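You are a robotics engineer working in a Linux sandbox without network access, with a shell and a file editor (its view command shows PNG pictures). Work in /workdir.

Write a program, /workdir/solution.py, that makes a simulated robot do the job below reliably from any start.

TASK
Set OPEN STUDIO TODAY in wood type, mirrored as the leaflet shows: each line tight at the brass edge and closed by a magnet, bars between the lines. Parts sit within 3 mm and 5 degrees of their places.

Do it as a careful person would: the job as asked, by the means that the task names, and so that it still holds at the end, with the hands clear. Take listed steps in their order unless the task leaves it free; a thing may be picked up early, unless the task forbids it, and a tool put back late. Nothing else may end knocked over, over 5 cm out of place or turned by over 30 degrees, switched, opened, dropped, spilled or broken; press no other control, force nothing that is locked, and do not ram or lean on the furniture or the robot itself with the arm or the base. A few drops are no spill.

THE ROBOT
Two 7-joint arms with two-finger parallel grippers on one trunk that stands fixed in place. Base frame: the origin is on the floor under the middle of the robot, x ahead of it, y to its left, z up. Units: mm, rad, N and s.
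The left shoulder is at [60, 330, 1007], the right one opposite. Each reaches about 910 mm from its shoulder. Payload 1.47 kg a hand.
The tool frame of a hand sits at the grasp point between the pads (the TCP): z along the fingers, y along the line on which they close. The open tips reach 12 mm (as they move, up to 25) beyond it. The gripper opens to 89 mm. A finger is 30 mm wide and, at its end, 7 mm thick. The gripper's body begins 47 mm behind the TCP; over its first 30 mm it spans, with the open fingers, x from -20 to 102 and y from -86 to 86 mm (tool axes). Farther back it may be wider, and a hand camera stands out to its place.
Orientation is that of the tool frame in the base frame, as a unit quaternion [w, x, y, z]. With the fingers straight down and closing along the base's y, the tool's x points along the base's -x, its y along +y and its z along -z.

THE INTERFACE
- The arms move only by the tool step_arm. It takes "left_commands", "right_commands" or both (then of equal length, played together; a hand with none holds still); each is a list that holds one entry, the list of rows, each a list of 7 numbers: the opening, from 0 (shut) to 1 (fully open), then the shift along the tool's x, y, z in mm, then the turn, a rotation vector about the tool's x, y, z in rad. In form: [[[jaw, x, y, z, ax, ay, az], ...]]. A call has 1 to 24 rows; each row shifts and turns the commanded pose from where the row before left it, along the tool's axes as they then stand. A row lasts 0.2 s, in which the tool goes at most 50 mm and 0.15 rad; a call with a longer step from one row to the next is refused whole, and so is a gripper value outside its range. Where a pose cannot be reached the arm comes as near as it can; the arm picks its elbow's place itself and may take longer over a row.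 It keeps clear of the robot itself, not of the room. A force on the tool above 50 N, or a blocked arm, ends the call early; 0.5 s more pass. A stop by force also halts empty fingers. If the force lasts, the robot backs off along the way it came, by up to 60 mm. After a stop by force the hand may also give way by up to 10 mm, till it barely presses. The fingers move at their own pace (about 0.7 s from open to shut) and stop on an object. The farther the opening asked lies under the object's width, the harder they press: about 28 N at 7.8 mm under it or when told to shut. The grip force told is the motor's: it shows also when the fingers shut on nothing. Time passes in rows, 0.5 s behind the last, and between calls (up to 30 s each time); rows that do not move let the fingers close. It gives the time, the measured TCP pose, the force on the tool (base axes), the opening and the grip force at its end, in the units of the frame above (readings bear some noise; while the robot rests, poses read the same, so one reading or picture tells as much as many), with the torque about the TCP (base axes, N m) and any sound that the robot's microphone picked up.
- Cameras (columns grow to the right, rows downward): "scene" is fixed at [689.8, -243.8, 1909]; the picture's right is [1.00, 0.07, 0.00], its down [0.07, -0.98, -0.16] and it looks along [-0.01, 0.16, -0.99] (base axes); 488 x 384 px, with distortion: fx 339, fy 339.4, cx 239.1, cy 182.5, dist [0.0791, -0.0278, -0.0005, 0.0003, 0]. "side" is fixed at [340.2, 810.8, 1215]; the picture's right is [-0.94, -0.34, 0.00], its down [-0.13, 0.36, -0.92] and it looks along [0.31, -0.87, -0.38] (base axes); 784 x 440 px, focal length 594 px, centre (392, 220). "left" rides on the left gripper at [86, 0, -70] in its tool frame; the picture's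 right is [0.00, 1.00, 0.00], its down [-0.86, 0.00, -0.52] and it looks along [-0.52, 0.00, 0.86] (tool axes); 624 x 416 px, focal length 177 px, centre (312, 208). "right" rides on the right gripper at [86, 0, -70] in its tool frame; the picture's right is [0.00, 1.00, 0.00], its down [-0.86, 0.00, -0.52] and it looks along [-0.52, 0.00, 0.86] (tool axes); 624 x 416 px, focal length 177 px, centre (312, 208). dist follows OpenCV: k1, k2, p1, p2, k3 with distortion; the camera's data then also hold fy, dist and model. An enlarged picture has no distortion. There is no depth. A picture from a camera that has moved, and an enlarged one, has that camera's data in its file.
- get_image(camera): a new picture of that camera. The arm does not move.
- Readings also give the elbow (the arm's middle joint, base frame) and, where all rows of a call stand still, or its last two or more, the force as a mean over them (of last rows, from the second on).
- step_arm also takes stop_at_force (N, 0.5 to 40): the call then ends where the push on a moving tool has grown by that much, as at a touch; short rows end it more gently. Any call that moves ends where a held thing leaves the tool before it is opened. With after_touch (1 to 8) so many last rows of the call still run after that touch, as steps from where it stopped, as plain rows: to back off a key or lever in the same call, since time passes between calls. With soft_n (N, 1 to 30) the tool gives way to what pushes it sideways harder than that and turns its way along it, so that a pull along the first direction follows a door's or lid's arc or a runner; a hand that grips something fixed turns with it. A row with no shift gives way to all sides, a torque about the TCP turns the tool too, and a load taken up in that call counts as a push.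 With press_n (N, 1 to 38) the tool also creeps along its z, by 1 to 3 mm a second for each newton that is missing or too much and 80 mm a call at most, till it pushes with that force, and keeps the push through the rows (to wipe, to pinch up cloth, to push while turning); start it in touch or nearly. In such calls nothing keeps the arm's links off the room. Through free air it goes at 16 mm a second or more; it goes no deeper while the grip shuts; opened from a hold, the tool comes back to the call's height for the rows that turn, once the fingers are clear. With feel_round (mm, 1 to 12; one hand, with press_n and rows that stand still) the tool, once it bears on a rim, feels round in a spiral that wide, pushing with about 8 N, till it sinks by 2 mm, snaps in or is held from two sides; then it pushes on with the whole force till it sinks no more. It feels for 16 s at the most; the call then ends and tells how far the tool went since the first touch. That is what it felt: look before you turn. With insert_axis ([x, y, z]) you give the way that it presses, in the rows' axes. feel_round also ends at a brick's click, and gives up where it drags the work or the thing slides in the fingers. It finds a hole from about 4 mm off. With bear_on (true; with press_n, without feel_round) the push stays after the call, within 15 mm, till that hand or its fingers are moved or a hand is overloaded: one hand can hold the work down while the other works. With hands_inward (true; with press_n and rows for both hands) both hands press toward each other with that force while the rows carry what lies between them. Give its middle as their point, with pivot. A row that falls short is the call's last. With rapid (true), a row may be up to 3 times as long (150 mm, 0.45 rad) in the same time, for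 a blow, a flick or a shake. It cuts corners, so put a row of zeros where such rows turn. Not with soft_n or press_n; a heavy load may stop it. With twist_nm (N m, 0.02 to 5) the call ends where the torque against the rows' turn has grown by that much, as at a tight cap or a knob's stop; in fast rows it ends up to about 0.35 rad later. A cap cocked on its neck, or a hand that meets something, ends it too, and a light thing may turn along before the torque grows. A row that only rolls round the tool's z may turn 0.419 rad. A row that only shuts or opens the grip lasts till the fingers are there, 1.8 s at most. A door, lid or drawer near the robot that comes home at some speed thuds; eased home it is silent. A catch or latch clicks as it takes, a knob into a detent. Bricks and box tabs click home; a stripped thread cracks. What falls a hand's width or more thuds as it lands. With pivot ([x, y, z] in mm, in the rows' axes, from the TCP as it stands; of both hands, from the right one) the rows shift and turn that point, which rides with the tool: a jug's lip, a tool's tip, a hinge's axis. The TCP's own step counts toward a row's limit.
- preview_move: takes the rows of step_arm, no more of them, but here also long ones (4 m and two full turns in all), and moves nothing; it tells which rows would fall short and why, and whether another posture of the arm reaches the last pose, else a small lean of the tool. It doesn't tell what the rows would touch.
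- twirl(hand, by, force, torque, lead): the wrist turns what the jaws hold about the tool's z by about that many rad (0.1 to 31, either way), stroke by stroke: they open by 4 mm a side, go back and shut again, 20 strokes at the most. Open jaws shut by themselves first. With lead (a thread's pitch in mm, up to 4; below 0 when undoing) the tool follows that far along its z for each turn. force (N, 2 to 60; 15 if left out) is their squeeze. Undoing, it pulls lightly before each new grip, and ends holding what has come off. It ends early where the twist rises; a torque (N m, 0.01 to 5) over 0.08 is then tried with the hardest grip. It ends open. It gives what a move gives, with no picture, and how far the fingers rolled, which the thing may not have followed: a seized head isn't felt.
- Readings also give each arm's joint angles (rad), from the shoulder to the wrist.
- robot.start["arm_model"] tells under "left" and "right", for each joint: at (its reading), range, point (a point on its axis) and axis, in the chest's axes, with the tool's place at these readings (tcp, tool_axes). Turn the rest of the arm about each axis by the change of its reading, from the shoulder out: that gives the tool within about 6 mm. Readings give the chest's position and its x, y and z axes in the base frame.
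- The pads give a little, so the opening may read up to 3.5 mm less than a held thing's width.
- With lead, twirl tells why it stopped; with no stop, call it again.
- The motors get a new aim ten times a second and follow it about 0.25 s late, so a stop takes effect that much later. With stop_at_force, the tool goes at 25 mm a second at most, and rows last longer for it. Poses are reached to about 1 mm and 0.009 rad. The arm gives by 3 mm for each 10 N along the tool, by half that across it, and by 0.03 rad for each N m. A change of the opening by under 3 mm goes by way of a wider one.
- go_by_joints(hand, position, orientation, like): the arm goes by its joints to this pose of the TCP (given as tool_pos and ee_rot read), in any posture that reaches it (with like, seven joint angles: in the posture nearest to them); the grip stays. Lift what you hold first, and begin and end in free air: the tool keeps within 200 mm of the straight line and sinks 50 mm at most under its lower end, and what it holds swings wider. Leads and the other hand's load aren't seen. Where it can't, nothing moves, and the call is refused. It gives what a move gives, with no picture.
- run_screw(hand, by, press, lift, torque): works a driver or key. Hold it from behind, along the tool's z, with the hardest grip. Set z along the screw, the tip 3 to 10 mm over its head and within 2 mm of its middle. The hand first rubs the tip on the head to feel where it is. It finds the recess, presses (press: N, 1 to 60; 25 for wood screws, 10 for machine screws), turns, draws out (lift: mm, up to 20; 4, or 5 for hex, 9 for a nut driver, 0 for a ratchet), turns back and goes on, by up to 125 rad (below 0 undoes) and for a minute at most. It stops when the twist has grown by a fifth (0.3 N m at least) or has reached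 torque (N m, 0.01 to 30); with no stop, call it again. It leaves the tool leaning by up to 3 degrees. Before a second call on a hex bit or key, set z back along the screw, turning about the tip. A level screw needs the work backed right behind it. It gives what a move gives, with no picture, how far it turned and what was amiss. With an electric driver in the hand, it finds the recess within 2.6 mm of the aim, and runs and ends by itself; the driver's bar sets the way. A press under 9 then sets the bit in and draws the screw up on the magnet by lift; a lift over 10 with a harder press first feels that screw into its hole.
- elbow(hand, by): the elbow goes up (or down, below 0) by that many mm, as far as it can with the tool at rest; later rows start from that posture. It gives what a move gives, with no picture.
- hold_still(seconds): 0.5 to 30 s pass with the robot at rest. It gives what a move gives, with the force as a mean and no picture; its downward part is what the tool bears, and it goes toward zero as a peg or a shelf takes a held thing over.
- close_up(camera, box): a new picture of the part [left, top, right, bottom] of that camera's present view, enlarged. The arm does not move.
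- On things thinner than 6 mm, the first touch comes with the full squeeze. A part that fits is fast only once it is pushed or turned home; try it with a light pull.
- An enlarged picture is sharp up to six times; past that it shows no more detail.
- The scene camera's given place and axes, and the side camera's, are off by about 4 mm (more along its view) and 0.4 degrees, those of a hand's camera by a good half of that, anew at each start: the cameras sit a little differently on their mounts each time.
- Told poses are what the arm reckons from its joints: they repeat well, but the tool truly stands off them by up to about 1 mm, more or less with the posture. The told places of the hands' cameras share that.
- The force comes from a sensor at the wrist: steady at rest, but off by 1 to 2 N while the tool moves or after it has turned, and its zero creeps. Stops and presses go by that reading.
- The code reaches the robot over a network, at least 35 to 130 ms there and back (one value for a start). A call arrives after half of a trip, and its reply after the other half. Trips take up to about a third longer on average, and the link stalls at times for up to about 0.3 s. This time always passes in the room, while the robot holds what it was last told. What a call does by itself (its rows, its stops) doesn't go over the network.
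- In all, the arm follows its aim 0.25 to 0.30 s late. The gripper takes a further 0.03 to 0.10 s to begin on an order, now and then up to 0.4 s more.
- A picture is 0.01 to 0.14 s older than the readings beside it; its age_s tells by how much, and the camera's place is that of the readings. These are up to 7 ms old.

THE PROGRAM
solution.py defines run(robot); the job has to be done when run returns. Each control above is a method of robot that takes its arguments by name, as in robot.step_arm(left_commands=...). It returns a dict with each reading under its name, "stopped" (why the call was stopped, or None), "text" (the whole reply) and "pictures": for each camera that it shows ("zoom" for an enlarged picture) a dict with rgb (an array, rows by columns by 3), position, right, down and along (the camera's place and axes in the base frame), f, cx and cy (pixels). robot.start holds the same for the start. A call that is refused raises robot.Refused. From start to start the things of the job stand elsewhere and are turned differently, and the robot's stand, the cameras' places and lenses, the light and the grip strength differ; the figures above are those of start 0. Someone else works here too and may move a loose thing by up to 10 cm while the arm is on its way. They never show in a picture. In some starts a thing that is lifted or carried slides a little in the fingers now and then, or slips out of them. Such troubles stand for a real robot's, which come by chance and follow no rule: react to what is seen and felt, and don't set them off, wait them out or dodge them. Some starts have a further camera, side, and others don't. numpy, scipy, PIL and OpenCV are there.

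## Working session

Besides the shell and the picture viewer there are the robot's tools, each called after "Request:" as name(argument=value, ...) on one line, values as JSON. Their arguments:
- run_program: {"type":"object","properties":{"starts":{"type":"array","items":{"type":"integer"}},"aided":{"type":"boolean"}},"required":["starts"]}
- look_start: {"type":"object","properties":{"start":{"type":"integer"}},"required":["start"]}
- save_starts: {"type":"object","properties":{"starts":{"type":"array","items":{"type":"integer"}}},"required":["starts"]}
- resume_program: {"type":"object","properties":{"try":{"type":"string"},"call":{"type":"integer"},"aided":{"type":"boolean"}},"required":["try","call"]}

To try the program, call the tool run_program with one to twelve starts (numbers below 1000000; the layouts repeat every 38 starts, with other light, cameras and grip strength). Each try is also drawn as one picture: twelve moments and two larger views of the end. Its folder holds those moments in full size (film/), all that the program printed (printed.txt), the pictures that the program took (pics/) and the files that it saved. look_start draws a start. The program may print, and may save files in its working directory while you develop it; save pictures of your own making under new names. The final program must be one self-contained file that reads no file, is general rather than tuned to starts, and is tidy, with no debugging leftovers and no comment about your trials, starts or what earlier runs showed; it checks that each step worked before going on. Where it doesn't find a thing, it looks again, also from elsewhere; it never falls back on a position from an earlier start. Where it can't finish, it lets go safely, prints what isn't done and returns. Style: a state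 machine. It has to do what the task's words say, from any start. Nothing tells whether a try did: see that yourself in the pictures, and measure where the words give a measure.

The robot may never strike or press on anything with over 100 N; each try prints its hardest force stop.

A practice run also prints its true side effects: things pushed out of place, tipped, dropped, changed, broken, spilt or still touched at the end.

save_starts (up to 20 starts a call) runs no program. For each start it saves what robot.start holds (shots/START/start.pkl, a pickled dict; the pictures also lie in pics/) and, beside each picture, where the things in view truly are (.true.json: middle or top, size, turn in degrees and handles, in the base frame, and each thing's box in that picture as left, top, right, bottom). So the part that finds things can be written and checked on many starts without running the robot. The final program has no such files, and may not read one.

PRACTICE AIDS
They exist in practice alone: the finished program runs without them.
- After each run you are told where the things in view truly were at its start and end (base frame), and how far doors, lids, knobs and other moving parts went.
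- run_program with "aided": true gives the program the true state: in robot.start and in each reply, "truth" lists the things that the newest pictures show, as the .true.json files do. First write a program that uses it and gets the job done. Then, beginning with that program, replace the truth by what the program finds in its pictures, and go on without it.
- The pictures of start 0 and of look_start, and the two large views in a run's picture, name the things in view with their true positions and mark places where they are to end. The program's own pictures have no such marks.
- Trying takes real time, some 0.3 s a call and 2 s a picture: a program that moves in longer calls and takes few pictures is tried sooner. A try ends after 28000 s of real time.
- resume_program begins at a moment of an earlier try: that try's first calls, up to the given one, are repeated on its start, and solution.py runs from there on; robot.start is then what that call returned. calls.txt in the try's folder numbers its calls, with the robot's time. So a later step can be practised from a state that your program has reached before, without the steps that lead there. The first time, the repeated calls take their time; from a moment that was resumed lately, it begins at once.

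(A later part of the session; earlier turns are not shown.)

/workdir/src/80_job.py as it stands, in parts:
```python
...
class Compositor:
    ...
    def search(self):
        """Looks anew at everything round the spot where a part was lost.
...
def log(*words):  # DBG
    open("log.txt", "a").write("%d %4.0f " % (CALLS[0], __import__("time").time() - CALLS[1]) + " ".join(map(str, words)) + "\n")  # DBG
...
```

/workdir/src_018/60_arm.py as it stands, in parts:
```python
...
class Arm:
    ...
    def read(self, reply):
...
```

```bash
cd /workdir && sed -n 371,720p src/80_job.py
```

```text
    def plans(self, wanted):
        """Plans as (part, planner, transfer) or None: for a wanted part, then to clear room round it, then to drag it."""
        def onward(planner, part):
            if not part.upright:
                return planner.to_upright(part)
            if part.kind is self.slot.kind and len(self.strays()) <= 1:
                return planner.to_slot(part, self.entries(self.slot))
            return aside(planner, part)

        def aside(planner, part):
            return planner.aside(part.kind, part.T)

        def best(parts, method):
            options = [(part, planner, method(planner, part)) for part in parts for planner in [self.planner_for(part)]]
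            return min((option for option in options if option[2]), default=None,
                       key=lambda option: option[2].cost + 0.3 * (option[2].arm is not self.arm))

        yield best(wanted, onward)
        for part in sorted(self.loose_parts(), key=lambda part: distance(part.T, wanted[0].T)):
            if part not in wanted and distance(part.T, wanted[0].T) < 75:
                yield best([part], aside)
        yield best(wanted, Planner.drag)

    def approach(self):
        """Goes over the part and makes sure that it is still there."""
        part, (_, arm, grip, gap, goal) = self.part, self.transfer
        if not self.use(arm):
            return self.finish
        arm.open_on_the_way(grip.span + 2 * gap)
        tool, last = grip.at(part.T), goal @ grip.tool
        onward = [tool] + self.route(shifted(tool, 15 * Z), shifted(last, CARRY_HEIGHT * Z), self.load) + [last]
        if not self.reach(shifted(tool @ BACK_OFF, 15 * Z), onward=onward):
            if arm.stopped:
                return self.stumbled("the way to the part was blocked")
            self.setbacks.add(arm, tool)
            return self.choose
        view = arm.view_of(part.kind.corners(part.T), 10)
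        seen = refined(view, part.kind, part.T, self.boxes_near(part.place, part))
        log("  hover", round(seen.match, 2), (seen.place - part.place).round(1), round(degrees_between(seen.T, part.T), 1), "z %.1f" % seen.place[2])  # DBG
        if seen.match < (0.8 if part.upright else 0.5):
            self.parts.remove(part)
            again = self.identify([view], part.kind.material, part.place)
            if again and again.match > max(0.8, seen.match + 0.03):
                self.parts.append(again)
                return self.choose
            self.parts.append(part)
            if seen.match < max(PLAUSIBLE, 0.8 - 0.1 * self.attempts[self.slot]):
                return self.stumbled("the part is not where it was")
        shift, part.T = distance(seen.T, part.T), seen.T
        room, costs = self.planner.pick(part.kind, part.T, grip)
        if shift > 15 or costs[self.arms.index(arm)] == np.inf:
            return self.choose
        self.transfer = self.transfer._replace(gap=min(room, gap))
        return self.grasp if grip.width else self.drag

    def drag(self):
        """Slides the part to a freer place, with the shut fingers pressing lightly on its top."""
        _, arm, grip, _, goal = self.transfer
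        tool = grip.at(self.part.T)
        self.setbacks.add(arm, tool)
        arm.open_on_the_way(0)
        arm.move(shifted(tool, 8 * Z), step=10)
        if arm.feel(shifted(tool, -5 * Z), 3, 1.2):
            pressed = shifted(arm.aim, -1.5 * Z)
            arm.move(pressed, shifted(pressed, (goal - self.part.T)[:3, 3]), step=4, rest=0, stop_at_force=20)
            log("  dragged", (arm.tool - tool)[:3, 3].round(1), arm.force.round(1), arm.stopped)  # DBG
        arm.move(shifted(arm.aim, 30 * Z), step=10, rest=0)
        self.lost_at = goal[:3, 3]
        return self.search

    def grasp(self):
        """Takes hold of the part and lifts it."""
        mishap = self.take_hold()
        if mishap:
            return self.stumbled(mishap)
        self.arm.move(shifted(self.arm.aim, 15 * Z), step=5, rest=0)
        return self.carry

    def take_hold(self):
        """Lowers the fingers round the part and shuts them; if that fails, draws back and tells why."""
        _, arm, grip, gap, _ = self.transfer
        tool = grip.at(self.part.T)
        arm.open_on_the_way(grip.span + 2 * gap)
        arm.move(tool @ BACK_OFF, rest=0)
        if arm.feel(tool, 5, 4) and distance(arm.tool, tool) > 2.5:
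            arm.move(tool @ BACK_OFF, rest=0)
            return "the fingers met something"
        arm.set_opening(0)
        log("  shut", round(arm.opening, 1), "of", grip.width, (arm.tool - tool)[:3, 3].round(1), arm.force.round(1))  # DBG
        if not self.holding():
            arm.set_opening(max(grip.span, arm.opening) + 2 * gap)
            arm.move(tool @ BACK_OFF, rest=0)
            return "the grip was not the part's width"
        self.part.T = tool @ inverse(grip.tool)
        self.transfer = self.transfer._replace(grip=Grip(grip.tool, grip.width))
        return None

    @property
    def load(self):
        """Points on the part as it is to be held, in the tool's frame."""
        return apply(inverse(self.transfer.grip.tool), self.part.kind.body.points[::3])

    def holding(self):
        return -4.5 < self.arm.opening - self.transfer.grip.width < 1.5

    def carry(self):
        """Takes the part over its goal."""
        _, arm, grip, _, goal = self.transfer
        tool = goal @ grip.tool
        if test_drop(self): return self.dropped()  # DBG
        arrived = self.holding() and self.reach(shifted(tool, CARRY_HEIGHT * Z), self.load, [tool])
        if not self.holding() or not arrived and arm.stopped and "force" not in arm.stopped:
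            arm.play([arm.aim] * 3)
            if not self.holding():
                return self.dropped()
        if not arrived:
            return self.put_back
        return self.set_in if in_chase(goal[:3, 3]) else self.put_down

    def put_back(self):
        """Returns a part that cannot be set as it is held, and has a look at where it was to go."""
        self.setbacks.add(self.arm, self.part.T @ self.transfer.grip.tool)
        if self.set_down(self.part.T):
            self.lost_at = self.transfer.goal[:3, 3]
            return self.search
        return self.dropped()

    def put_down(self):
        """Sets the part down on the bed; looks at it if it was tipped, and at the chase if it came from there."""
        origin, goal = self.part.place, self.transfer.goal
        if not self.set_down(goal):
            return self.dropped()
        tipped = np.abs(goal[2, :3]).max() < 0.99
        self.lost_at = goal[:3, 3] if tipped else origin
        return self.search if tipped or in_chase(origin) else self.choose

    def set_down(self, T):
        """Lowers the held part till it touches, near the pose T, and lets go; False if it is gone from the fingers."""
        arm, tool = self.arm, T @ self.transfer.grip.tool
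        if distance(arm.aim, shifted(tool, CARRY_HEIGHT * Z)) > 3:
            self.reach(shifted(tool, CARRY_HEIGHT * Z), self.load)
        if arm.feel(shifted(tool, 7 * Z), 5, 5):
            arm.feel(shifted(tool, 7 * Z), 6, 2.5)
        if arm.tool[2, 3] < tool[2, 3] + 9:
            arm.feel(shifted(tool, -4 * Z), 3, 1.5)
        log("  down", (arm.tool - tool)[:3, 3].round(1), arm.force.round(1))  # DBG
        if not self.holding():
            return False
        self.part.T = pose(levelled(T), T[:3, 3])
        self.let_go(4.0)
        return True

    def let_go(self, gap):
        self.arm.set_opening(self.transfer.grip.width + 2 * gap)
        self.arm.move(shifted(self.arm.aim, 15 * Z), step=7.5, rest=0)
        self.arm.move(shifted(self.arm.aim, 25 * Z), rest=3)

    def in_hand(self):
        """Where the held part truly is in the tool's frame, or None."""
        arm, kind = self.arm, self.part.kind
        expected = arm.tool @ inverse(self.transfer.grip.tool)
        view, others = arm.view_of(kind.corners(expected), 8), self.boxes_near(expected[:3, 3], self.part)
        seen = held_part(view, kind, expected, others)
        log("  in hand", round(seen.match, 2), (seen.place - expected[:3, 3]).round(2), np.degrees(rotation_vector(seen.T[:3, :3] @ expected[:3, :3].T)).round(2))  # DBG
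        if seen.match < PLAUSIBLE:
            return None
        self.transfer = self.transfer._replace(grip=Grip(inverse(seen.T) @ arm.tool, self.transfer.grip.width))
        return seen.T

    def set_in(self):
        """Lowers the part into its channel or notches, and pushes a letter or magnet tight toward the brass."""
        arm, slot, origin = self.arm, self.slot, self.part.T
        for across, back in ((0.0, 0), (0.6, 3), (-0.6, 3), (1.2, 6), (-1.2, 6)):
            self.part.T = arm.tool @ inverse(self.transfer.grip.tool)
            self.anchor()
            self.part.T = origin
            if self.in_hand() is None:
                return self.put_back if self.holding() else self.dropped()
            tool = shifted(self.transfer.goal @ self.transfer.grip.tool, (across, back * (slot.line is not None), 0))
            tips = apply(tool, hand_points(round(arm.opening)))[:, 2].min()
            drop = max(0.3, 1.0 - tips) if slot.line is None else max(HOVER, WALL_HEIGHT + 0.8 - tips)
            if drop > 7 or arm.slack(shifted(tool, 15 * Z)) < 2:
                return self.put_back
            self.lower(tool, drop)
            log("  lowered", (arm.tool - tool)[:3, 3].round(2), "drop %.1f" % drop, arm.force.round(1), bool(arm.stopped))  # DBG
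            if not self.holding():
                return self.dropped()
            height = arm.tool[2, 3] - tool[2, 3]
            if height < drop + 3:
                break
            arm.move(shifted(tool, CARRY_HEIGHT * Z), step=10, rest=3)
            if back > 3 and height > WALL_HEIGHT + 4:
                return self.put_back
        else:
            return self.put_back
        return self.seat

    def lower(self, tool, drop):
        """Goes down to `drop` over the tool pose, trimming the arm's drift on the way; ends early at a touch."""
        arm = self.arm
        arm.move(shifted(tool, 27 * Z), rest=0)
        for height, trim in ((WALL_HEIGHT + 7, 1.0), (WALL_HEIGHT + 2.5, 0.6)):
            if not arm.move(shifted(tool, height * Z), step=3, rest=1, trim=trim, stop_at_force=5):
                return
            log("  above", (arm.tool - tool)[:3, 3].round(2), np.degrees(rotation_vector(arm.tool[:3, :3] @ tool[:3, :3].T)).round(2))  # DBG
        arm.play([shifted(tool, height * Z) for height in np.linspace(WALL_HEIGHT + 1.5, drop, 11)], stop_at_force=12)

    def seat(self):
        """Slides a held letter or magnet toward the brass until it bears lightly there, and lets go of the part."""
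        arm, slot, grip = self.arm, self.slot, self.transfer.grip
        if slot.line is not None:
            y = slot.T[1, 3] + (self.transfer.goal[:3, :3] @ grip.tool[:3, 3])[1]
            for force in (1.5, 2.2, 3.0):
                overshoot = 3.0 if slot.kind is MAGNET else 0.4
                arm.feel(shifted(arm.aim, (y - overshoot - arm.aim[1, 3]) * Y), force, 0.5)
                log("  pushed", round(arm.tool[1, 3] - y, 2), arm.force.round(1), bool(arm.stopped))  # DBG
                if arm.tool[1, 3] - y < 0.8:
                    break
            room = apply(arm.tool, hand_points(round(arm.opening)))[:, 2].min() - WALL_HEIGHT - 0.8
            arm.feel(shifted(arm.aim, -np.clip(room, 0.1, HOVER) * Z), 3, 0.6)
        self.part.T = pose((arm.tool @ inverse(grip.tool))[:3, :3], slot.T[:3, 3])
        self.let_go(RELEASE_GAP)
        return self.check

    def measure(self, parts):
        """Sets the poses of parts in the chase anew from one close-up, and doubts those that do not plainly show."""
        view = self.arm.view_of(np.vstack([part.kind.corners(part.T) for part in parts]), 12)
        for part in parts:
            others, best = self.boxes_near(part.place, part), None
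            for lag in (0.0, 3.0, 6.0):
                seen = refined(view, part.kind, shifted(part.T, lag * Y), others, 2.5)
                best = seen if best is None or seen.match > best.match + 0.05 else best
                if best.match >= SURE:
                    break
            log("  measured", part.kind.name, round(best.match, 2), *[(slot.offset(best).round(2), round(min(degrees_between(best.T, T) for T in slot.poses), 1), slot.holds(best)) for slot in [min(self.slots, key=lambda slot: distance(slot.T, best.T))]][0])  # DBG
            part.match, part.doubted = best.match, best.match < 0.8
            if part.match >= SEEN:
                part.T = best.T

    def check(self):
        """Looks whether the part sits in its slot, and whether a magnet has closed its line without a gap."""
        part, slot = self.part, self.slot
        self.measure([part])
        if part.match < SEEN:
            self.lost_at = part.place
            return self.search
        part.doubted = False
        if part.kind is MAGNET and slot.offset(part)[1] > 1.2 and channel_of(MAGNET, part.T) == slot.line:
            self.attempts[slot] += 1
            if self.attempts[slot] < 4:
                return self.tighten
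        for place, other in self.occupants().items():
            if slot.line is not None and place.line == slot.line and slot.holds(part):
                other.T = shifted(other.T, min(0.0, max(slot.offset(part)[1], 0.0) - place.offset(other)[1]) * Y)
        return self.choose

    def tighten(self):
        """Takes hold of the magnet where it stands, to push it up to its line."""
        up, closing = Z, np.round(self.transfer.grip.tool[:3, 1])
        lean = np.degrees(np.arcsin(self.transfer.grip.tool[:3, 0] @ up))
        grip = Grip(*grip_on(MAGNET, up, closing, lean, WALL_HEIGHT + 2.5, -np.round(self.part.T[1, :3])))
        self.transfer = self.transfer._replace(grip=grip, gap=RELEASE_GAP)
        if self.take_hold():
            return self.choose
        self.arm.move(shifted(self.arm.aim, HOVER * Z), step=1)
        return self.seat

    def stumbled(self, reason):
        """Notes a setback and has another look at the place."""
        print("Trying again for {}: {}.".format(self.slot, reason))
        log("  ", self.arm.stopped, self.arm.joints)  # DBG
        self.setbacks.add(self.arm, self.transfer.grip.at(self.part.T))
        self.lost_at = self.part.place
        return self.search

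    def dropped(self):
        print("Trying again for {}: the part left the fingers.".format(self.slot))
        log("  ", self.arm.stopped, self.arm.tool[:3, 3].round())  # DBG
        self.parts.remove(self.part)
        self.lost_at = self.arm.tool[:3, 3].copy()
        self.arm.move(shifted(self.arm.aim, 30 * Z), rest=0)
        return self.search

    def inspect(self):
        """Measures the whole forme once more; whatever is off goes back to being chosen."""
        self.inspections += 1
        before = len(self.occupants())
        if not self.review() or self.inspections > 3:
            return self.finish
        if len(self.occupants()) == before and all(part.match >= SEEN for part in self.occupants().values()):
            return self.finish
        self.lost_at = np.zeros(3)
        return self.search

    def finish(self):
        """Takes the hands clear and tells what is not done."""
        self.park()
        seated = self.occupants()
        missing = [str(slot) for slot in self.slots if slot not in seated]
        print("Not set: " + ", ".join(missing) + "." if missing else "All three lines are set and closed.")
        return None


def on_desk(spot, surveys):
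    """Whether a spot lies in the stretch of desk that is searched; it grows from survey to survey."""
    extra = 50 * min(surveys, 2)
    return -150 < spot[0] < 215 + extra and abs(spot[1]) < 485 + extra


DROPS, TUMBLES, WALL, RNG = 0.17, 0.8, 0.25, np.random.default_rng()  # DBG
def test_drop(J):  # DBG
    _, arm, grip, _, goal = J.transfer  # DBG
    if not (in_chase(goal[:3, 3]) and J.holding() and J.attempts[J.slot] < 2): return False  # DBG
    if J.part.kind is BAR and RNG.random() < WALL:  # DBG
        T = shifted(J.part.T, (0, np.sign(J.part.place[1]) * 117.5 - J.part.place[1], 17))  # DBG
        if not arm.move(shifted(arm.aim, 5 * Z), T @ grip.tool): return False  # DBG
        arm.set_opening(grip.width + 8); log("  TEST DROP at wall"); return True  # DBG
    if RNG.random() >= DROPS: return False  # DBG
    stops = J.route(arm.aim, shifted(goal @ grip.tool, CARRY_HEIGHT * Z), J.load)  # DBG
    way = arm.path(stops[0], stops[1], 8)  # DBG
    k = max(0, len(way) - 1 - int(RNG.uniform(0, 22)))  # DBG
    if J.part.kind is not BAR and RNG.random() < TUMBLES:  # DBG
        for axis, angle in RNG.permutation([(1, 55), (1, -55), (1, 55), (1, -55), (0, 50), (0, -50)]):  # DBG
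            middle = pose(p=inverse(grip.tool)[:3, 3])  # DBG
            tilted = shifted(way[k] @ middle @ pose(turn(np.eye(3)[axis], angle)) @ inverse(middle), 12 * Z)  # DBG
            if arm.strain(tilted) < 2 and J.terrain(J.part).admits(tilted, 70, 5, 5) and arm.can_follow(stops[0], shifted(way[k], 12 * Z), tilted):  # DBG
                if not arm.move(stops[0], shifted(way[k], 12 * Z), tilted): return False  # DBG
                arm.set_opening(grip.width + 25); arm.move(tilted @ BACK_OFF, shifted(way[k], 50 * Z), rest=0)  # DBG
                log("  TEST TUMBLE", J.part.kind.name, (way[k] @ inverse(grip.tool))[:3, 3].round(), axis, angle); return True  # DBG
    if not (arm.can_follow(stops[0], way[k]) and arm.move(stops[0], way[k], rest=0)): return False  # DBG
    arm.open_on_the_way(grip.width + 20); arm.play(way[k:k + 4] + [way[min(k + 3, len(way) - 1)]] * 2)  # DBG
    log("  TEST DROP", J.part.kind.name, (way[k] @ inverse(grip.tool))[:3, 3].round()); return True  # DBG
JOB, CALLS = [], [0, __import__("time").time()]  # DBG
def log(*words):  # DBG
    open("log.txt", "a").write("%d %4.0f " % (CALLS[0], __import__("time").time() - CALLS[1]) + " ".join(map(str, words)) + "\n")  # DBG
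class Counted:  # DBG
    def __init__(self, robot): self.robot, self.start, self.Refused = robot, robot.start, robot.Refused  # DBG
    def __getattr__(self, name): CALLS[0] += 1; return getattr(self.robot, name)  # DBG


def run(robot):
    robot = Counted(robot); np.set_printoptions(suppress=True)  # DBG
    state = Compositor(robot).stow
    while state is not None:
        state = state()
```

```bash
cd /workdir && cat dev/lg.sh dev/lib.py dev/v1.py dev/t11.py dev/ed.py; ls runs | tail -12; cat runs/019_start12/printed.txt | tail -20; wc -l runs/019_start12/log.txt
```

```text
#!/bin/bash
# lg.sh RUN from to
awk -v a=$2 -v b=$3 '$1>=a && $1<=b' /workdir/runs/$1/log.txt | grep -v "  above\|  anchor\|measured.*True\|  shut\|  lowered.*False\|  pushed" | cut -d' ' -f1,3- | sed 's/  */ /g' | cut -c1-${W:-130}
import glob,pickle,sys,os
sys.path.insert(0,'/workdir/dev')
for f in sorted(glob.glob('/workdir/src/*.py')): exec(compile(open(f).read(),f,'exec'))
from mont import mont
def mkview(d,lens):
    v=View.__new__(View); v.__dict__.update(d); v.rgb=np.asarray(d['rgb'],np.float32); v.lens=lens; v._smooth=None; v._masks={}; return v
def overlay(v,model,T,blockers=(),im=None,col=(0,255,0)):
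    im=v.rgb.astype(np.uint8).copy() if im is None else im
    e=visible_edges(model,v,inverse(v.camera)@T,blockers)
    for u in v.project(apply(T,e.points)): cv2.circle(im,(int(u[0]*16),int(u[1]*16)),14,col,-1,cv2.LINE_AA,4)
    return im
np.set_printoptions(suppress=True,linewidth=170,precision=3)
def load_collect(path):
    D=pickle.load(open(path,'rb')); L={'left':Lens(),'right':Lens()}; TT={}
    for side in L:
        V=[mkview(e[2],L[side]) for e in D['log'] if e[0]=='cal' and e[1]==side]
        T=D['T'].copy(); T[2,3]=762
        balance_white(V,T)
        T,fit=calibrate_lens(V,T); TT[side]=T
        print(side,fit.x[:3],fit.x[3:6]*1000,T[:3,3],heading(T[:3,0]).round(3),round(fit.support,2),fit.count,L[side].gain)
        for v in V:
            T2,f=fit_pose(CHASE,[v],T,(2,2,2,0,0,.01),(1,.7,.5)); print('   ',f.x[:3],np.degrees(f.x[5]).round(3),round(f.support,2))
    return D,L,TT
import json
def picview(path,opening=89,lens=None,base=np.eye(4)):
    j=json.load(open(path.replace('.png','.json'))); j['rgb']=cv2.imread(path)[...,::-1]
    class A: pass
    a=A(); a.base=base; a.opening=opening; a.lens=lens or Lens(); a.tool=np.eye(4)
    v=View.__new__(View); v.rgb=j['rgb'].astype(np.float32); v.f=j['f']; v.centre=np.array([j['cx'],j['cy']])-.5
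    u,_,w=np.linalg.svd(np.c_[j['right'],j['down'],j['along']]); v.told=base@pose(u@w,j['position'])
    v.tool=v.told@inverse(CAMERA_IN_TOOL); v.opening=opening; v.lens=a.lens; v._smooth=None; v._masks={}
    return v
def runviews(run):
    """views of a debug run: list of (call number, view, parts)"""
    run=glob.glob(f'/workdir/runs/{run:03d}_*')[0] if isinstance(run,int) else run
    fs=sorted((f for f in glob.glob(run+'/pics/*.png') if not os.path.basename(f).startswith('000')),key=lambda f:int(os.path.basename(f).split('_')[0]))
    out={}
    with open(run+'/views.pkl','rb') as f:
        nums=[int(l.split()[0]) for l in open(run+'/calls.txt') if l.split()[-1] in('close_up','get_image')]
        for num,path in zip(nums[-len(fs):],fs):
            try: m=pickle.load(f)
            except EOFError: break
            out[num]=(path,m)
    return out
ALLK={k.name:k for ks in KINDS.values() for k in ks}
def getview(R,n):
    path,m=R[n]; L=Lens(); L.offset,L.gain=m['offset'],m['gain']
    v=mkview(dict(rgb=cv2.imread(path)[...,::-1],f=m['f'],centre=m['centre'],told=m['told'],tool=m['tool'],opening=m['opening']),L)
    return v,[Part(ALLK[k],T,1) for k,T in m['parts']]
def near(parts,p): return [q.box for q in parts if q is not p and np.linalg.norm(q.place-p.place)<45+p.kind.high.max()+q.kind.high.max()]
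def diag(v,kind,T,others=(),gamma=.7):
    im=(255*(v.rgb/255)**gamma).astype(np.uint8).copy(); Tc=inverse(v.camera)@T
    e=visible_edges(kind,v,Tc,others)
    u,n,sc,off,st=edge_profiles(v,Tc,e,kind.tint,0.7); o,clear=nearest_edges(off,st,kind.edge_floor)
    close=clear&(np.abs(o)<np.maximum(.45*sc,1.2))
    for a,c,k in zip(u,close,clear): cv2.circle(im,(int(a[0]*16),int(a[1]*16)),22,(0,255,0) if c else (255,255,0) if k else (255,0,255),-1,cv2.LINE_AA,4)
    return im
exec(open('dev/lib.py').read())
R=runviews("/workdir/runs/"+sys.argv[1]); ims=[]
ns=[]
for w in sys.argv[2].split(','):
    if '-' in w: a,b=map(int,w.split('-')); ns+=[n for n in R if a<=n<=b and ('zoom' in R[n][0] or os.environ.get('ALL'))]
    else: ns.append(min(R,key=lambda n:abs(n-int(w)+.1)))
for n in ns[:12]:
    v,parts=getview(R,n); im=v.rgb.astype(np.uint8).copy()
    cv2.putText(im,str(n),(5,30),0,1,(0,255,0),2)
    ims.append(cv2.resize(im,None,fx=float(os.environ.get('S',.7)),fy=float(os.environ.get('S',.7)),interpolation=cv2.INTER_AREA))
print(ns)
mont(ims,int(os.environ.get('C',4)),'pics/a.png')
exec(open('dev/lib.py').read())
from env import centre
def cen(s):
    c=centre(s); return np.array([round((c[0]-27)/50)*50+27,round((c[1]+5)/50)*50-5,762.])
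items=[]
for s in range(38):
    for cam in ('left','right'):
        items.append((s,cam,lambda s=s,cam=cam: picview(f'shots/{s}/pics/000_{cam}.png')))
for d in sorted(glob.glob('runs/01[5789]_*')):
    s=int(d.split('start')[1]); R=runviews('/workdir/'+d)
    last=[int(l.split()[0]) for l in open(d+'/log.txt') if ' press ' in l][-1]
    for n in R:
        if n<=last: items.append((s,d[5:8]+':%d'%n,lambda R=R,n=n: getview(R,n)[0]))
if __name__=='__main__':
  tot=Counter()
  for s,name,mk in items:
    v=mk(); c=cen(s); pts=c+np.array([[-75,-96,12],[0,-96,12],[75,-96,12]])
    u=v.project(pts)
    if not v.contains(u).all() or hidden(v.camera[:3,3],pts,v.finger_boxes()).any(): continue
    G=chase_guesses(v,762.,6)
    hit=[k for k,T in enumerate(G) if np.linalg.norm(T[:2,3]-c[:2])<25]
    tot[hit[0] if hit else None]+=1
    if hit[:1]!=[0]: print(s,name,hit,len(G),round(v.scale_at(c),2),[v.smooth[int(b),int(a)].round().tolist() for a,b in v.project(c+np.array([[-58,-96,12],[0,-96,12],[58,-96,12]]))])
  print(tot)
import glob
def sub(a,b):
    fs=[f for f in glob.glob('/workdir/src/*.py') if a in open(f).read()]
    assert len(fs)==1,(a,fs)
    s=open(fs[0]).read(); assert s.count(a)==1,(a,s.count(a)); open(fs[0],'w').write(s.replace(a,b))
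def between(a,b,new):
    fs=[f for f in glob.glob('/workdir/src/*.py') if a in open(f).read()]
    assert len(fs)==1,(a,fs)
    s=open(fs[0]).read(); assert s.count(a)==1,(a,s.count(a)); i=s.index(a); j=s.index(b,i+len(a)) if b else len(s); open(fs[0],'w').write(s[:i]+new+s[j:])
018_start7
018_start9
019_start12
019_start15
019_start19
019_start21
019_start25
019_start28
019_start29
019_start3
019_start33
019_start4
Trying again for the magnet of OPEN: the part left the fingers.
Trying again for the U of STUDIO: the part left the fingers.
Trying again for the U of STUDIO: the part is not where it was.
Not set: the U of STUDIO, the D of STUDIO, the I of STUDIO, the O of STUDIO, the magnet of STUDIO, the T of TODAY, the O of TODAY, the D of TODAY, the A of TODAY, the Y of TODAY, the magnet of TODAY.
287 runs/019_start12/log.txt
```

```bash
cd /workdir && grep -n "TUMBLE\|TEST\|no plan" runs/019_start12/log.txt | cut -c1-120; dev/lg.sh 019_start12 370 560 | head -120
```

```text
95:253  585   TEST TUMBLE magnet [ 64. 110.  43.] 1 55
140:364  809   TEST DROP U [ -0. -30.  54.]
203:455  982 no plan for U at (3, -30)
214:468 1002 no plan for U at (3, -30)
225:481 1023 no plan for U at (3, -30)
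236:494 1042 no plan for U at (3, -30)
247:507 1061 no plan for U at (3, -30)
258:520 1082 no plan for U at (3, -30)
269:533 1103 no plan for U at (3, -29)
375 826 nothing wood [ 0. -39. 6.] 1 0
378 834 found U at (3, -30) 1.0 z 17.4 yaw -99 [0. 0.37 0.93] 1 1
378 836 the U of STUDIO <- U at (3, -30) left cost 3.0 gap 7.0 to [ 3. -0. 17.] lean 0 skew 0 w 0.0 [0. 0.4 0.9]
384 853 hover 1.0 [0.1 0.7 0.5] 0.7 z 17.9
397 876 found U at (4, -30) 0.86 z 18.3 yaw -99 [-0. 0.27 0.96] 1 0
400 881 found U at (3, -29) 0.98 z 16.2 yaw -97 [-0.06 0.37 0.93] 1 1
400 883 the U of STUDIO <- U at (3, -29) left cost 3.0 gap 7.0 to [ 3. 1. 16.] lean 0 skew 0 w 0.0 [-0.1 0.4 0.9]
403 889 hover 0.97 [ 0.1 -1.1 1.3] 3.1 z 17.5
416 910 found U at (2, -30) 0.85 z 16.6 yaw -98 [-0.01 0.25 0.97] 1 0
419 915 found U at (3, -30) 0.98 z 17.5 yaw -97 [-0.05 0.34 0.94] 1 1
419 916 the U of STUDIO <- U at (3, -30) left cost 3.0 gap 7.0 to [ 3. 0. 17.] lean 0 skew 0 w 0.0 [-0.1 0.3 0.9]
422 922 hover 0.39 [-2.5 1.7 -6. ] 21.0 z 11.5
422 922 nothing wood [ 3. -30. 17.] 1 0
422 922 None [-0.19, 1.377, 1.597, 1.208, -1.395, 1.665, 0.377]
432 934 found U at (2, -30) 0.76 z 18.4 yaw -97 [-0.03 0.22 0.98] 1 0
435 940 found U at (4, -30) 0.98 z 17.4 yaw -97 [-0.06 0.34 0.94] 1 1
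435 943 the U of STUDIO <- U at (4, -30) left cost 3.0 gap 7.0 to [ 4. -0. 17.] lean 0 skew 0 w 0.0 [-0.1 0.3 0.9]
438 950 hover 0.98 [-0. -0.4 -0.2] 1.1 z 17.2
441 960 dragged [-0.4 31. -3.1] [-0. -0.2 0. ] None
452 975 nothing wood [ 1. -41. 6.] 1 0
455 981 found U at (3, -30) 0.91 z 15.6 yaw -93 [-0.07 0.34 0.94] 1 1
455 982 no plan for U at (3, -30)
465 996 found U at (2, -30) 0.86 z 16.7 yaw -95 [-0.02 0.25 0.97] 1 0
468 found U at (3, -30) 0.97 z 15.7 yaw -94 [-0.06 0.36 0.93] 1 1
468 no plan for U at (3, -30)
478 found U at (2, -30) 0.74 z 17.2 yaw -94 [-0.02 0.26 0.97] 1 0
481 found U at (3, -30) 0.91 z 15.5 yaw -94 [-0.06 0.34 0.94] 1 1
481 no plan for U at (3, -30)
491 found U at (3, -30) 0.77 z 17.0 yaw -94 [-0.02 0.25 0.97] 1 0
494 found U at (3, -30) 0.93 z 15.6 yaw -93 [-0.06 0.34 0.94] 1 1
494 no plan for U at (3, -30)
504 found U at (4, -30) 0.8 z 17.2 yaw -94 [-0.02 0.27 0.96] 1 0
507 found U at (3, -30) 0.98 z 15.5 yaw -94 [-0.07 0.36 0.93] 1 1
507 no plan for U at (3, -30)
517 found U at (2, -30) 0.86 z 16.4 yaw -94 [-0.02 0.25 0.97] 1 0
520 found U at (3, -30) 0.97 z 15.6 yaw -94 [-0.07 0.36 0.93] 1 1
520 no plan for U at (3, -30)
530 found U at (2, -30) 0.74 z 17.2 yaw -94 [-0.02 0.26 0.97] 1 0
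533 found U at (3, -29) 0.97 z 15.6 yaw -94 [-0.07 0.37 0.93] 1 1
533 no plan for U at (3, -29)
543 found U at (2, -30) 0.84 z 17.0 yaw -94 [-0.02 0.27 0.96] 1 0
546 found U at (3, -30) 0.99 z 15.7 yaw -94 [-0.06 0.36 0.93] 1 1
```

```bash
cd /workdir && S=0.75 C=3 python dev/v1.py 019_start12 374-385,438,455 ; grep -n "^38[5-9] \|^40[4-7] \|^44[0-2] " runs/019_start12/steps.txt | cut -c1-260
```

```text
[375, 378, 384, 438, 455]
228:385 left [631.2  15.9 830.4] [-0.197, 1.454, 1.614, 1.236, -1.477, 1.656, -0.686] [-0.2 -0.3  0.1] 0.0 | left joints allow a turn about the tool's z of: [2.269, -3.665]
229:386 left [631.3  15.2 818.4] [-0.199, 1.466, 1.597, 1.243, -1.484, 1.635, -0.682] [-0.4 -0.3  1.5] 0.0 | left joints allow a turn about the tool's z of: [2.269, -3.665]
230:387 left [630.7  15.9 847. ] [-0.192, 1.438, 1.639, 1.223, -1.471, 1.686, -0.688] [ 0.2 -0.2 -0.2] 0.0 | left joints allow a turn about the tool's z of: [2.269, -3.665]
231:389 left [591.9  62.6 917.3] [-0.412, 1.312, 1.716, 1.475, -1.325, 1.735, 0.635] [-0.  -0.1  0. ] 88.8 | left joints allow a turn about the tool's z of: [3.665, -2.443]
235:404 left [630.8  17.9 831. ] [-0.25, 1.464, 1.621, 1.29, -1.461, 1.611, -0.147] [ 0.1 -0.1 -0.1] 0.0 | left joints allow a turn about the tool's z of: [2.793, -3.142]
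236:405 left [630.9  18.5 818.9] [-0.255, 1.478, 1.607, 1.293, -1.463, 1.59, -0.148] [-0.2  0.2  1.7] 0.0 | left joints allow a turn about the tool's z of: [2.793, -3.142]
237:406 left [630.   18.6 847.5] [-0.248, 1.429, 1.623, 1.278, -1.422, 1.621, -0.154] [-0.2 -0.1  0. ] 0.0 | left joints allow a turn about the tool's z of: [2.793, -3.142]
247:440 left [631.8  16.  821.4] [-0.222, 1.429, 1.552, 1.264, -1.419, 1.58, 0.906] [-0.1 -0.2  0.5] 0.0 | left joints allow a turn about the tool's z of: [3.84, -2.094] / stopped in row 11 (left hand): the force on the tool changed by as much as was asked; th
248:441 left [631.   47.2 819.3] [-0.323, 1.419, 1.546, 1.358, -1.407, 1.564, 0.899] [-0.  -0.2  0. ] 0.0 | left joints allow a turn about the tool's z of: [3.84, -2.094]
249:442 left [631.4  46.6 849.6] [-0.312, 1.391, 1.592, 1.332, -1.389, 1.618, 0.892] [-0.2  0.1  0. ] 0.0 | left joints allow a turn about the tool's z of: [3.84, -2.094]
```

View /workdir/pics/a.png

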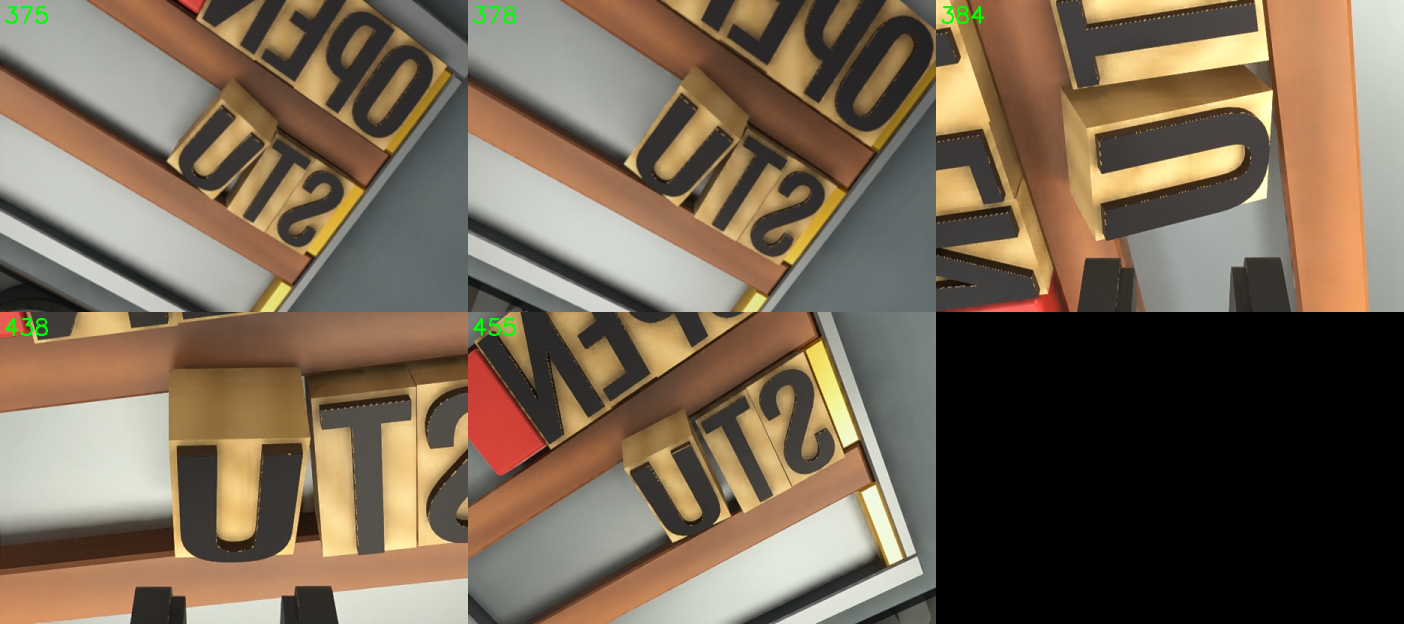

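```bash
cd /workdir && for r in 21 4; do cat runs/019_start$r/printed.txt | cut -c1-100| uniq -c; grep  "TUMBLE\|TEST\|no plan\|dragged" runs/019_start$r/log.txt | cut -c1-120; done
```

```text
      1 Trying again for the I of STUDIO: the part left the fingers.
      1 Trying again for the I of STUDIO: the part is not where it was.
      1 Trying again for the T of TODAY: the part is not where it was.
      1 Not set: the I of STUDIO, the O of STUDIO, the magnet of STUDIO, the T of TODAY, the O of TODAY, the
340  766   TEST TUMBLE I [10.  1. 54.] 0 50
395  920 no plan for I at (-12, 38)
425 1006 no plan for I at (-11, 38)
455 1100 no plan for I at (-11, 38)
517 1275 no plan for I at (-11, 38)
545 1355 no plan for I at (-13, 38)
571 1433 no plan for I at (-13, 37)
      1 Trying again for a bar: the part left the fingers.
      1 Trying again for the magnet of OPEN: the part left the fingers.
      1 Trying again for the D of STUDIO: the part left the fingers.
      1 Trying again for the I of STUDIO: the part left the fingers.
      1 Trying again for the magnet of TODAY: the part left the fingers.
      1 Not set: the I of STUDIO, the O of STUDIO, the magnet of STUDIO.
93  218   TEST DROP bar [ 23. -31.  38.]
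264  563   TEST TUMBLE magnet [ 58. -40.  43.] 1 55
292  617 no plan for magnet at (46, -49)
464  994   TEST TUMBLE D [ 6. 18. 52.] 0 -50
552 1198   TEST TUMBLE I [16. -3. 54.] 0 -50
1105 2520   TEST DROP magnet [-46.  78.  41.]
```

```bash
cd /workdir && W=110 dev/lg.sh 019_start21 340 490 | head -50; echo; W=110 dev/lg.sh 019_start4 552 720 | head -60
```

```text
340 766 TEST TUMBLE I [10. 1. 54.] 0 50
340 766 None [ 8. 17. 130.]
351 781 nothing wood [-9. 40. 6.] 1 0
354 785 found I at (-6, 40) 0.92 z 7.9 yaw -153 [-0.99 -0.06 -0.12] 1 1
364 816 found I at (-9, 41) 0.87 z 10.1 yaw -0 [0.89 0.01 0.45] 4 1
364 819 the I of STUDIO <- I at (-9, 41) right cost 16.1 gap 4.0 to [ 0. -160. 2.] lean 3 skew 32 w 40.0 [1. 0
367 837 hover 0.3 [-5.1 -3.2 -8. ] 9.5 z 2.1
367 838 nothing wood [-9. 41. 10.] 1 0
367 838 None [-0.12, 1.035, 0.935, 1.194, -0.812, 1.225, 0.218]
377 853 nothing wood [-9. 39. 6.] 1 0
380 858 found I at (-10, 40) 0.88 z 6.5 yaw -153 [ 1. 0. -0.] 1 1
390 890 found I at (-9, 40) 0.9 z 10.3 yaw 180 [-0.89 -0.01 0.45] 4 1
390 892 the I of STUDIO <- I at (-9, 40) left cost 18.0 gap 4.0 to [ 60. 160. 2.] lean 13 skew 32 w 40.0 [-1. 
395 919 hover 0.88 [-2.2 -2.4 -2.7] 6.1 z 7.6
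395 920 no plan for I at (-12, 38)
407 940 nothing wood [-9. 40. 6.] 1 0
410 945 found I at (-6, 40) 0.96 z 8.5 yaw 38 [ 0.99 0.09 -0.12] 1 1
420 974 found I at (-9, 39) 0.83 z 10.4 yaw -180 [-0.89 0. 0.45] 4 1
420 977 the I of STUDIO <- I at (-9, 39) left cost 17.9 gap 4.0 to [ 60. 160. 2.] lean 13 skew 32 w 40.0 [-1. 
425 hover 0.9 [-1.9 -1.2 -2.9] 5.2 z 7.4
425 no plan for I at (-11, 38)
437 nothing wood [-9. 40. 6.] 1 0
440 found I at (-6, 39) 0.94 z 7.9 yaw 38 [ 0.99 0.09 -0.11] 1 1
450 found I at (-9, 40) 0.87 z 10.3 yaw 180 [-0.89 -0.01 0.45] 4 1
450 the I of STUDIO <- I at (-9, 40) left cost 18.0 gap 4.0 to [ 60. 160. 2.] lean 13 skew 32 w 40.0 [-1. 0. 0
455 hover 0.87 [-2.1 -2.1 -2.8] 5.9 z 7.5
455 no plan for I at (-11, 38)
467 nothing wood [-8. 39. 6.] 1 0
470 found I at (-10, 40) 0.89 z 6.5 yaw 86 [ 1. -0. 0.] 1 1
480 found I at (-9, 40) 0.88 z 10.1 yaw 0 [ 0.89 -0. 0.45] 4 1
480 the T of TODAY <- I at (-9, 40) left cost 17.9 gap 4.0 to [ 60. 160. 2.] lean 13 skew 32 w 40.0 [1. 0. 0.]
486 hover 0.5 [ 3.1 3. -3.7] 8.1 z 6.5
486 nothing wood [-9. 40. 10.] 1 0
486 None [0.241, 1.285, 1.164, 0.798, -1.311, 1.484, -1.604]

552 TEST TUMBLE I [16. -3. 54.] 0 -50
552 None [ 20. 9. 130.]
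563 nothing wood [25. 9. 6.] 1 0
566 found I at (29, 13) 0.95 z 20.0 yaw -176 [ 0. -1. 0.] 1 1
576 nothing wood [29. 13. 20.] 4 1
580 found magnet at (-1, -157) 0.96 z 7.0 yaw 90 [ 0. -0. 1.] 1 0
581 found T at (159, -51) 1.0 z -0.5 yaw -4 [ 0. -0. 1.] 1 0
582 found O at (69, 187) 1.0 z 7.5 yaw 107 [-0. 0. 1.] 1 0
583 nothing wood [ 72. -172. 6.] 1 0
584 nothing wood [27. 8. 6.] 1 0
590 found magnet at (71, 321) 1.0 z 7.0 yaw 90 [-0. -0. 1.] 1 0
591 nothing wood [28. -3. 6.] 1 0
592 found Y at (7, 299) 0.99 z 7.5 yaw -171 [-0. -0. 1.] 1 0
593 found O at (-73, 263) 1.0 z 7.5 yaw 90 [-0. -0. 1.] 1 0
602 found A at (56, -269) 1.0 z 7.5 yaw -65 [ 0. -0. 1.] 1 0
603 nothing wood [ 72. -158. 6.] 1 0
604 nothing wood [27. 22. 6.] 1 0
610 found D at (70, -160) 0.98 z 16.0 yaw -150 [ 0. 1. -0.] 1 2
620 found D at (70, -160) 0.92 z 16.0 yaw 30 [-0. -1. -0.] 4 2
626 found I at (29, 13) 0.95 z 20.0 yaw -176 [ 0. -1. 0.] 1 1
636 nothing wood [29. 13. 20.] 4 1
636 survey: ['A', 'D', 'D', 'E', 'N', 'O', 'O', 'O', 'P', 'S', 'T', 'T', 'U', 'Y', 'bar', 'bar', 'magnet', 'ma
640 found magnet at (-0, -157) 0.98 z 7.0 yaw 90 [ 0. -0. 1.] 1 0
641 found T at (159, -51) 1.0 z -0.5 yaw -4 [ 0. -0. 1.] 1 0
642 found O at (69, 186) 1.0 z 7.5 yaw 107 [ 0. -0. 1.] 1 0
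643 found O at (-72, 262) 0.99 z 7.5 yaw 90 [0. 0. 1.] 1 0
644 found A at (56, -268) 0.92 z 7.5 yaw -65 [-0. -0. 1.] 1 0
645 nothing wood [ 72. -172. 6.] 1 0
646 nothing wood [27. 8. 6.] 1 0
652 found magnet at (71, 321) 0.99 z 7.0 yaw 90 [ 0. -0. 1.] 1 0
653 found Y at (7, 298) 1.0 z 7.5 yaw -171 [ 0. -0. 1.] 1 0
654 nothing wood [23. 11. 6.] 1 0
663 nothing wood [ 66. -157. 6.] 1 0
664 nothing wood [18. 30. 6.] 1 0
670 found D at (70, -159) 0.99 z 16.0 yaw 30 [ 0. -1. 0.] 1 2
680 found D at (70, -159) 0.96 z 16.0 yaw 30 [ 0. -1. 0.] 4 2
686 found I at (29, 13) 1.0 z 20.0 yaw -176 [-0. -1. -0.] 1 1
696 nothing wood [29. 13. 20.] 4 1
699 found I at (28, 13) 0.97 z 19.9 yaw 5 [-0.02 0.99 0.1 ] 1 1
709 nothing wood [28. 13. 20.] 4 1
709 survey: ['A', 'D', 'D', 'E', 'N', 'O', 'O', 'O', 'P', 'S', 'T', 'T', 'U', 'Y', 'bar', 'bar', 'magnet', 'ma
713 found magnet at (-1, -157) 0.96 z 7.0 yaw 90 [0. 0. 1.] 1 0
714 found Y at (8, 298) 0.99 z 7.5 yaw -171 [-0. 0. 1.] 1 0
715 found O at (69, 187) 1.0 z 7.5 yaw 107 [-0. 0. 1.] 1 0
716 found T at (159, -51) 1.0 z -0.5 yaw -4 [ 0. -0. 1.] 1 0
717 found O at (-72, 262) 0.99 z 7.5 yaw 90 [-0. -0. 1.] 1 0
718 found A at (56, -268) 0.94 z 7.5 yaw -65 [0. 0. 1.] 1 0
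719 nothing wood [ 72. -172. 6.] 1 0
720 nothing wood [26. 8. 6.] 1 0
```

```bash
cd /workdir && S=0.6 C=4 python dev/v1.py 019_start21 354,358,361,364,367,395,425,486 && cp pics/a.png pics/b.png && S=0.6 C=4 python dev/v1.py 019_start4 566,570,573,576 && python - <<'E'
import cv2,numpy as np
a=cv2.imread('/workdir/pics/a.png'); b=cv2.imread('/workdir/pics/b.png')
w=max(a.shape[1],b.shape[1]); 
cv2.imwrite('/workdir/pics/a.png',np.vstack([np.pad(x,((0,0),(0,w-x.shape[1]),(0,0))) for x in (b,a)]))
E
```

```text
[354, 357, 361, 364, 367, 395, 425, 486]
[566, 569, 573, 576]
```

View /workdir/pics/a.png

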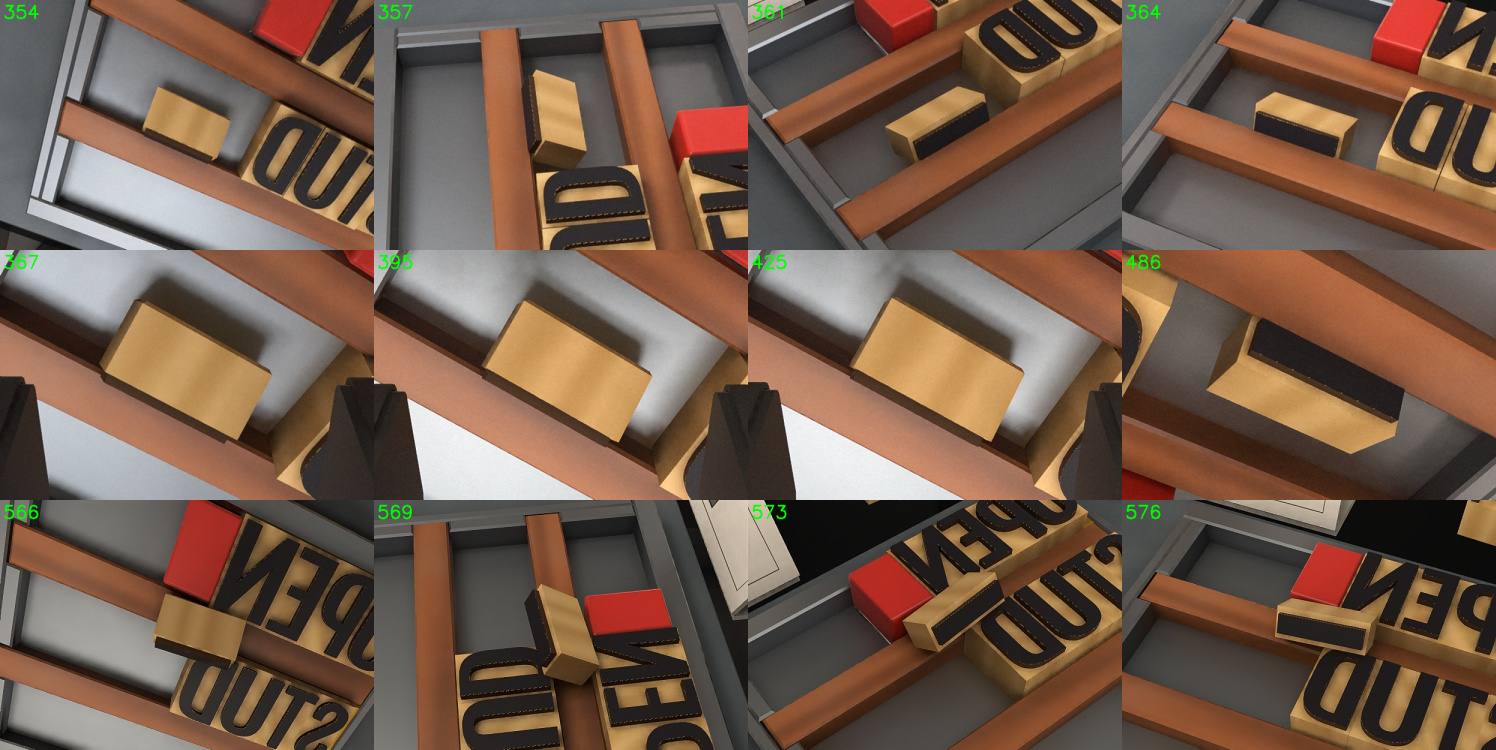

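```bash
cd /workdir && python - <<'E'
import glob,re
tot=0
for d in sorted(glob.glob('runs/01[4-9]_*')):
    L=open(d+'/log.txt').read().splitlines()
    n=sum('  shut' in l for l in L); tot+=n
    for i,l in enumerate(L):
        if re.search(r'\[ *-?\d+\. +-?\d+\. +-?\d+\.\]$',l) and 'TEST' not in l and 'TEST' not in L[i-1] and ('None' in l or 'stopped' in l or 'held' in l or 'left' in l) and '<-' not in l:
            prev=[x for x in L[:i] if '<-' in x][-1]
            nxt=[x for x in L[i:i+40] if 'found' in x and x.split()[3]==prev.split('<-')[1].split()[0]][:1]
            print(d[5:],re.sub(' +',' ',prev.split('<-')[1])[:26],'|',re.sub(' +',' ',l)[-22:],'|',re.sub(' +',' ',nxt[0])[9:80] if nxt else '')
print(tot)
E
```

```text
017_start14  I at (155, -112) right co | 9 None [-70. 154. 62.] | found I at (-73, 161) 1.0 z 7.5 yaw -4 [-0. -0. 1.]
017_start14  O at (-19, 210) left cost | 86 None [-44. 59. 76.] | found O at (-29, 140) 1.0 z 7.5 yaw 163 [-0. -0. 1.]
017_start27  magnet at (91, 395) left  | 5 None [ 70. 211. 73.] | 
017_start30  bar at (-0, 147) left cos | 0 None [ -8. 106. 59.] | ound bar at (-1, 142) 0.99 z 0.3 yaw -90 [-0.06 -0.01 1. ]
017_start30  O at (-73, 262) right cos | 0 None [-56. 209. 77.] | ound O at (-0, 262) 1.0 z 7.5 yaw 90 [0. 0. 1.]
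017_start36  U at (165, -276) right co | None [ 127. -219. 77.] | ound U at (157, -262) 1.0 z -0.5 yaw 118 [-0. -0. 1.]
018_start16  S at (-18, -201) right co |  None [ -2. -101. 62.] | found S at (-10, -142) 0.98 z 7.5 yaw 35 [-0. 0. 1.]
018_start33  P at (-102, -374) right c | 9 None [ 59. -46. 70.] | ound P at (33, -138) 1.0 z 7.5 yaw -82 [-0. 0. 1.]
018_start33  magnet at (-0, -160) righ |  None [ 17. -123. 70.] | ound magnet at (-5, -160) 1.0 z 7.0 yaw 173 [-0. -0. 1.]
018_start35  T at (32, 224) left cost  | 92 None [ 0. -45. 69.] | found T at (2, -51) 0.98 z 17.2 yaw -88 [ 0.25 -0.12 0.96]
018_start9  magnet at (1, -320) right | 7 None [ 2. -101. 70.] | found magnet at (-21, -163) 0.99 z 7.0 yaw 134 [-0. -0. 1.]
018_start9  T at (0, -160) left cost  | ool got [ 1. 176. 44.] | found T at (11, 156) 1.0 z 1.9 yaw -119 [ 0.11 0.08 -0.99]
019_start25  bar at (0, -147) right co | d one [ -0. -146. 37.] | und bar at (0, -146) 0.93 z 2.0 yaw -89 [-0. -0. 1.] 1 0
019_start25  E at (-6, 271) right cost | ed one [ -5. 274. 50.] | ound E at (-7, 271) 1.0 z 7.5 yaw -112 [0. 0. 1.] 1 0
019_start28  magnet at (72, -320) righ | 4 None [ 62. -71. 68.] | ound magnet at (61, -136) 0.99 z 7.0 yaw 10 [0. 0. 1.] 1 0
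019_start28  S at (0, -160) right cost |  None [ -6. -166. 53.] | ound S at (-3, -161) 0.99 z 7.0 yaw -51 [-1. 0. 0.] 1 1
019_start3  P at (177, -150) right co | 0 None [ 99. -84. 80.] | ound P at (136, -103) 1.0 z -0.1 yaw -157 [-0.99 -0.01 0.15] 1 1
019_start3  magnet at (-4, 57) left c | 4 None [ -1. 113. 83.] | found magnet at (-6, 68) 0.97 z 17.9 yaw -158 [ 0.06 -0.99 -0.12] 1 1
019_start3  Y at (-5, 418) left cost  | 1 None [-48. 113. 78.] | found Y at (-43, 171) 0.86 z 7.5 yaw -164 [ 0. -0. 1.] 1 0
019_start33  magnet at (1, -320) right |  None [ 16. -232. 69.] | found magnet at (72, -321) 1.0 z 7.0 yaw 90 [-0. -0. 1.] 1 0
743
```

```bash
cd /workdir && time python dev/t11.py 2>&1 | cut -c1-150 | tail -60 | grep -v "^[0-9]* left\|^[0-9]* right" ; S=0.7 C=4 python dev/v1.py 019_start19 1-40
```

```text
14 017:13 [] 0 0.8 [[219.0, 206.0, 122.0], [212.0, 192.0, 95.0], [220.0, 207.0, 109.0]]
17 017:9 [] 0 0.74 [[253.0, 252.0, 145.0], [231.0, 225.0, 136.0], [249.0, 249.0, 168.0]]
17 017:13 [] 0 0.84 [[238.0, 230.0, 154.0], [240.0, 235.0, 155.0], [210.0, 195.0, 105.0]]
17 017:15 [] 0 0.75 [[230.0, 222.0, 168.0], [240.0, 236.0, 188.0], [204.0, 194.0, 114.0]]
17 017:17 [] 0 0.77 [[241.0, 225.0, 111.0], [240.0, 225.0, 112.0], [221.0, 204.0, 108.0]]
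9 018:14 [] 0 0.8 [[204.0, 191.0, 97.0], [222.0, 199.0, 91.0], [206.0, 185.0, 98.0]]
12 019:9 [] 0 0.77 [[215.0, 190.0, 87.0], [220.0, 188.0, 79.0], [215.0, 192.0, 91.0]]
19 019:14 [] 0 0.78 [[254.0, 254.0, 162.0], [253.0, 251.0, 158.0], [253.0, 251.0, 171.0]]
19 019:18 [] 0 0.73 [[254.0, 254.0, 243.0], [254.0, 253.0, 241.0], [255.0, 255.0, 246.0]]
19 019:20 [] 0 0.92 [[255.0, 255.0, 192.0], [254.0, 254.0, 222.0], [255.0, 254.0, 245.0]]
Counter({None: 56, 0: 41, 1: 3})
[10, 12, 14, 16, 18, 20, 22]
real	2m29.541s
user	1m44.575s
sys	0m1.690s
```

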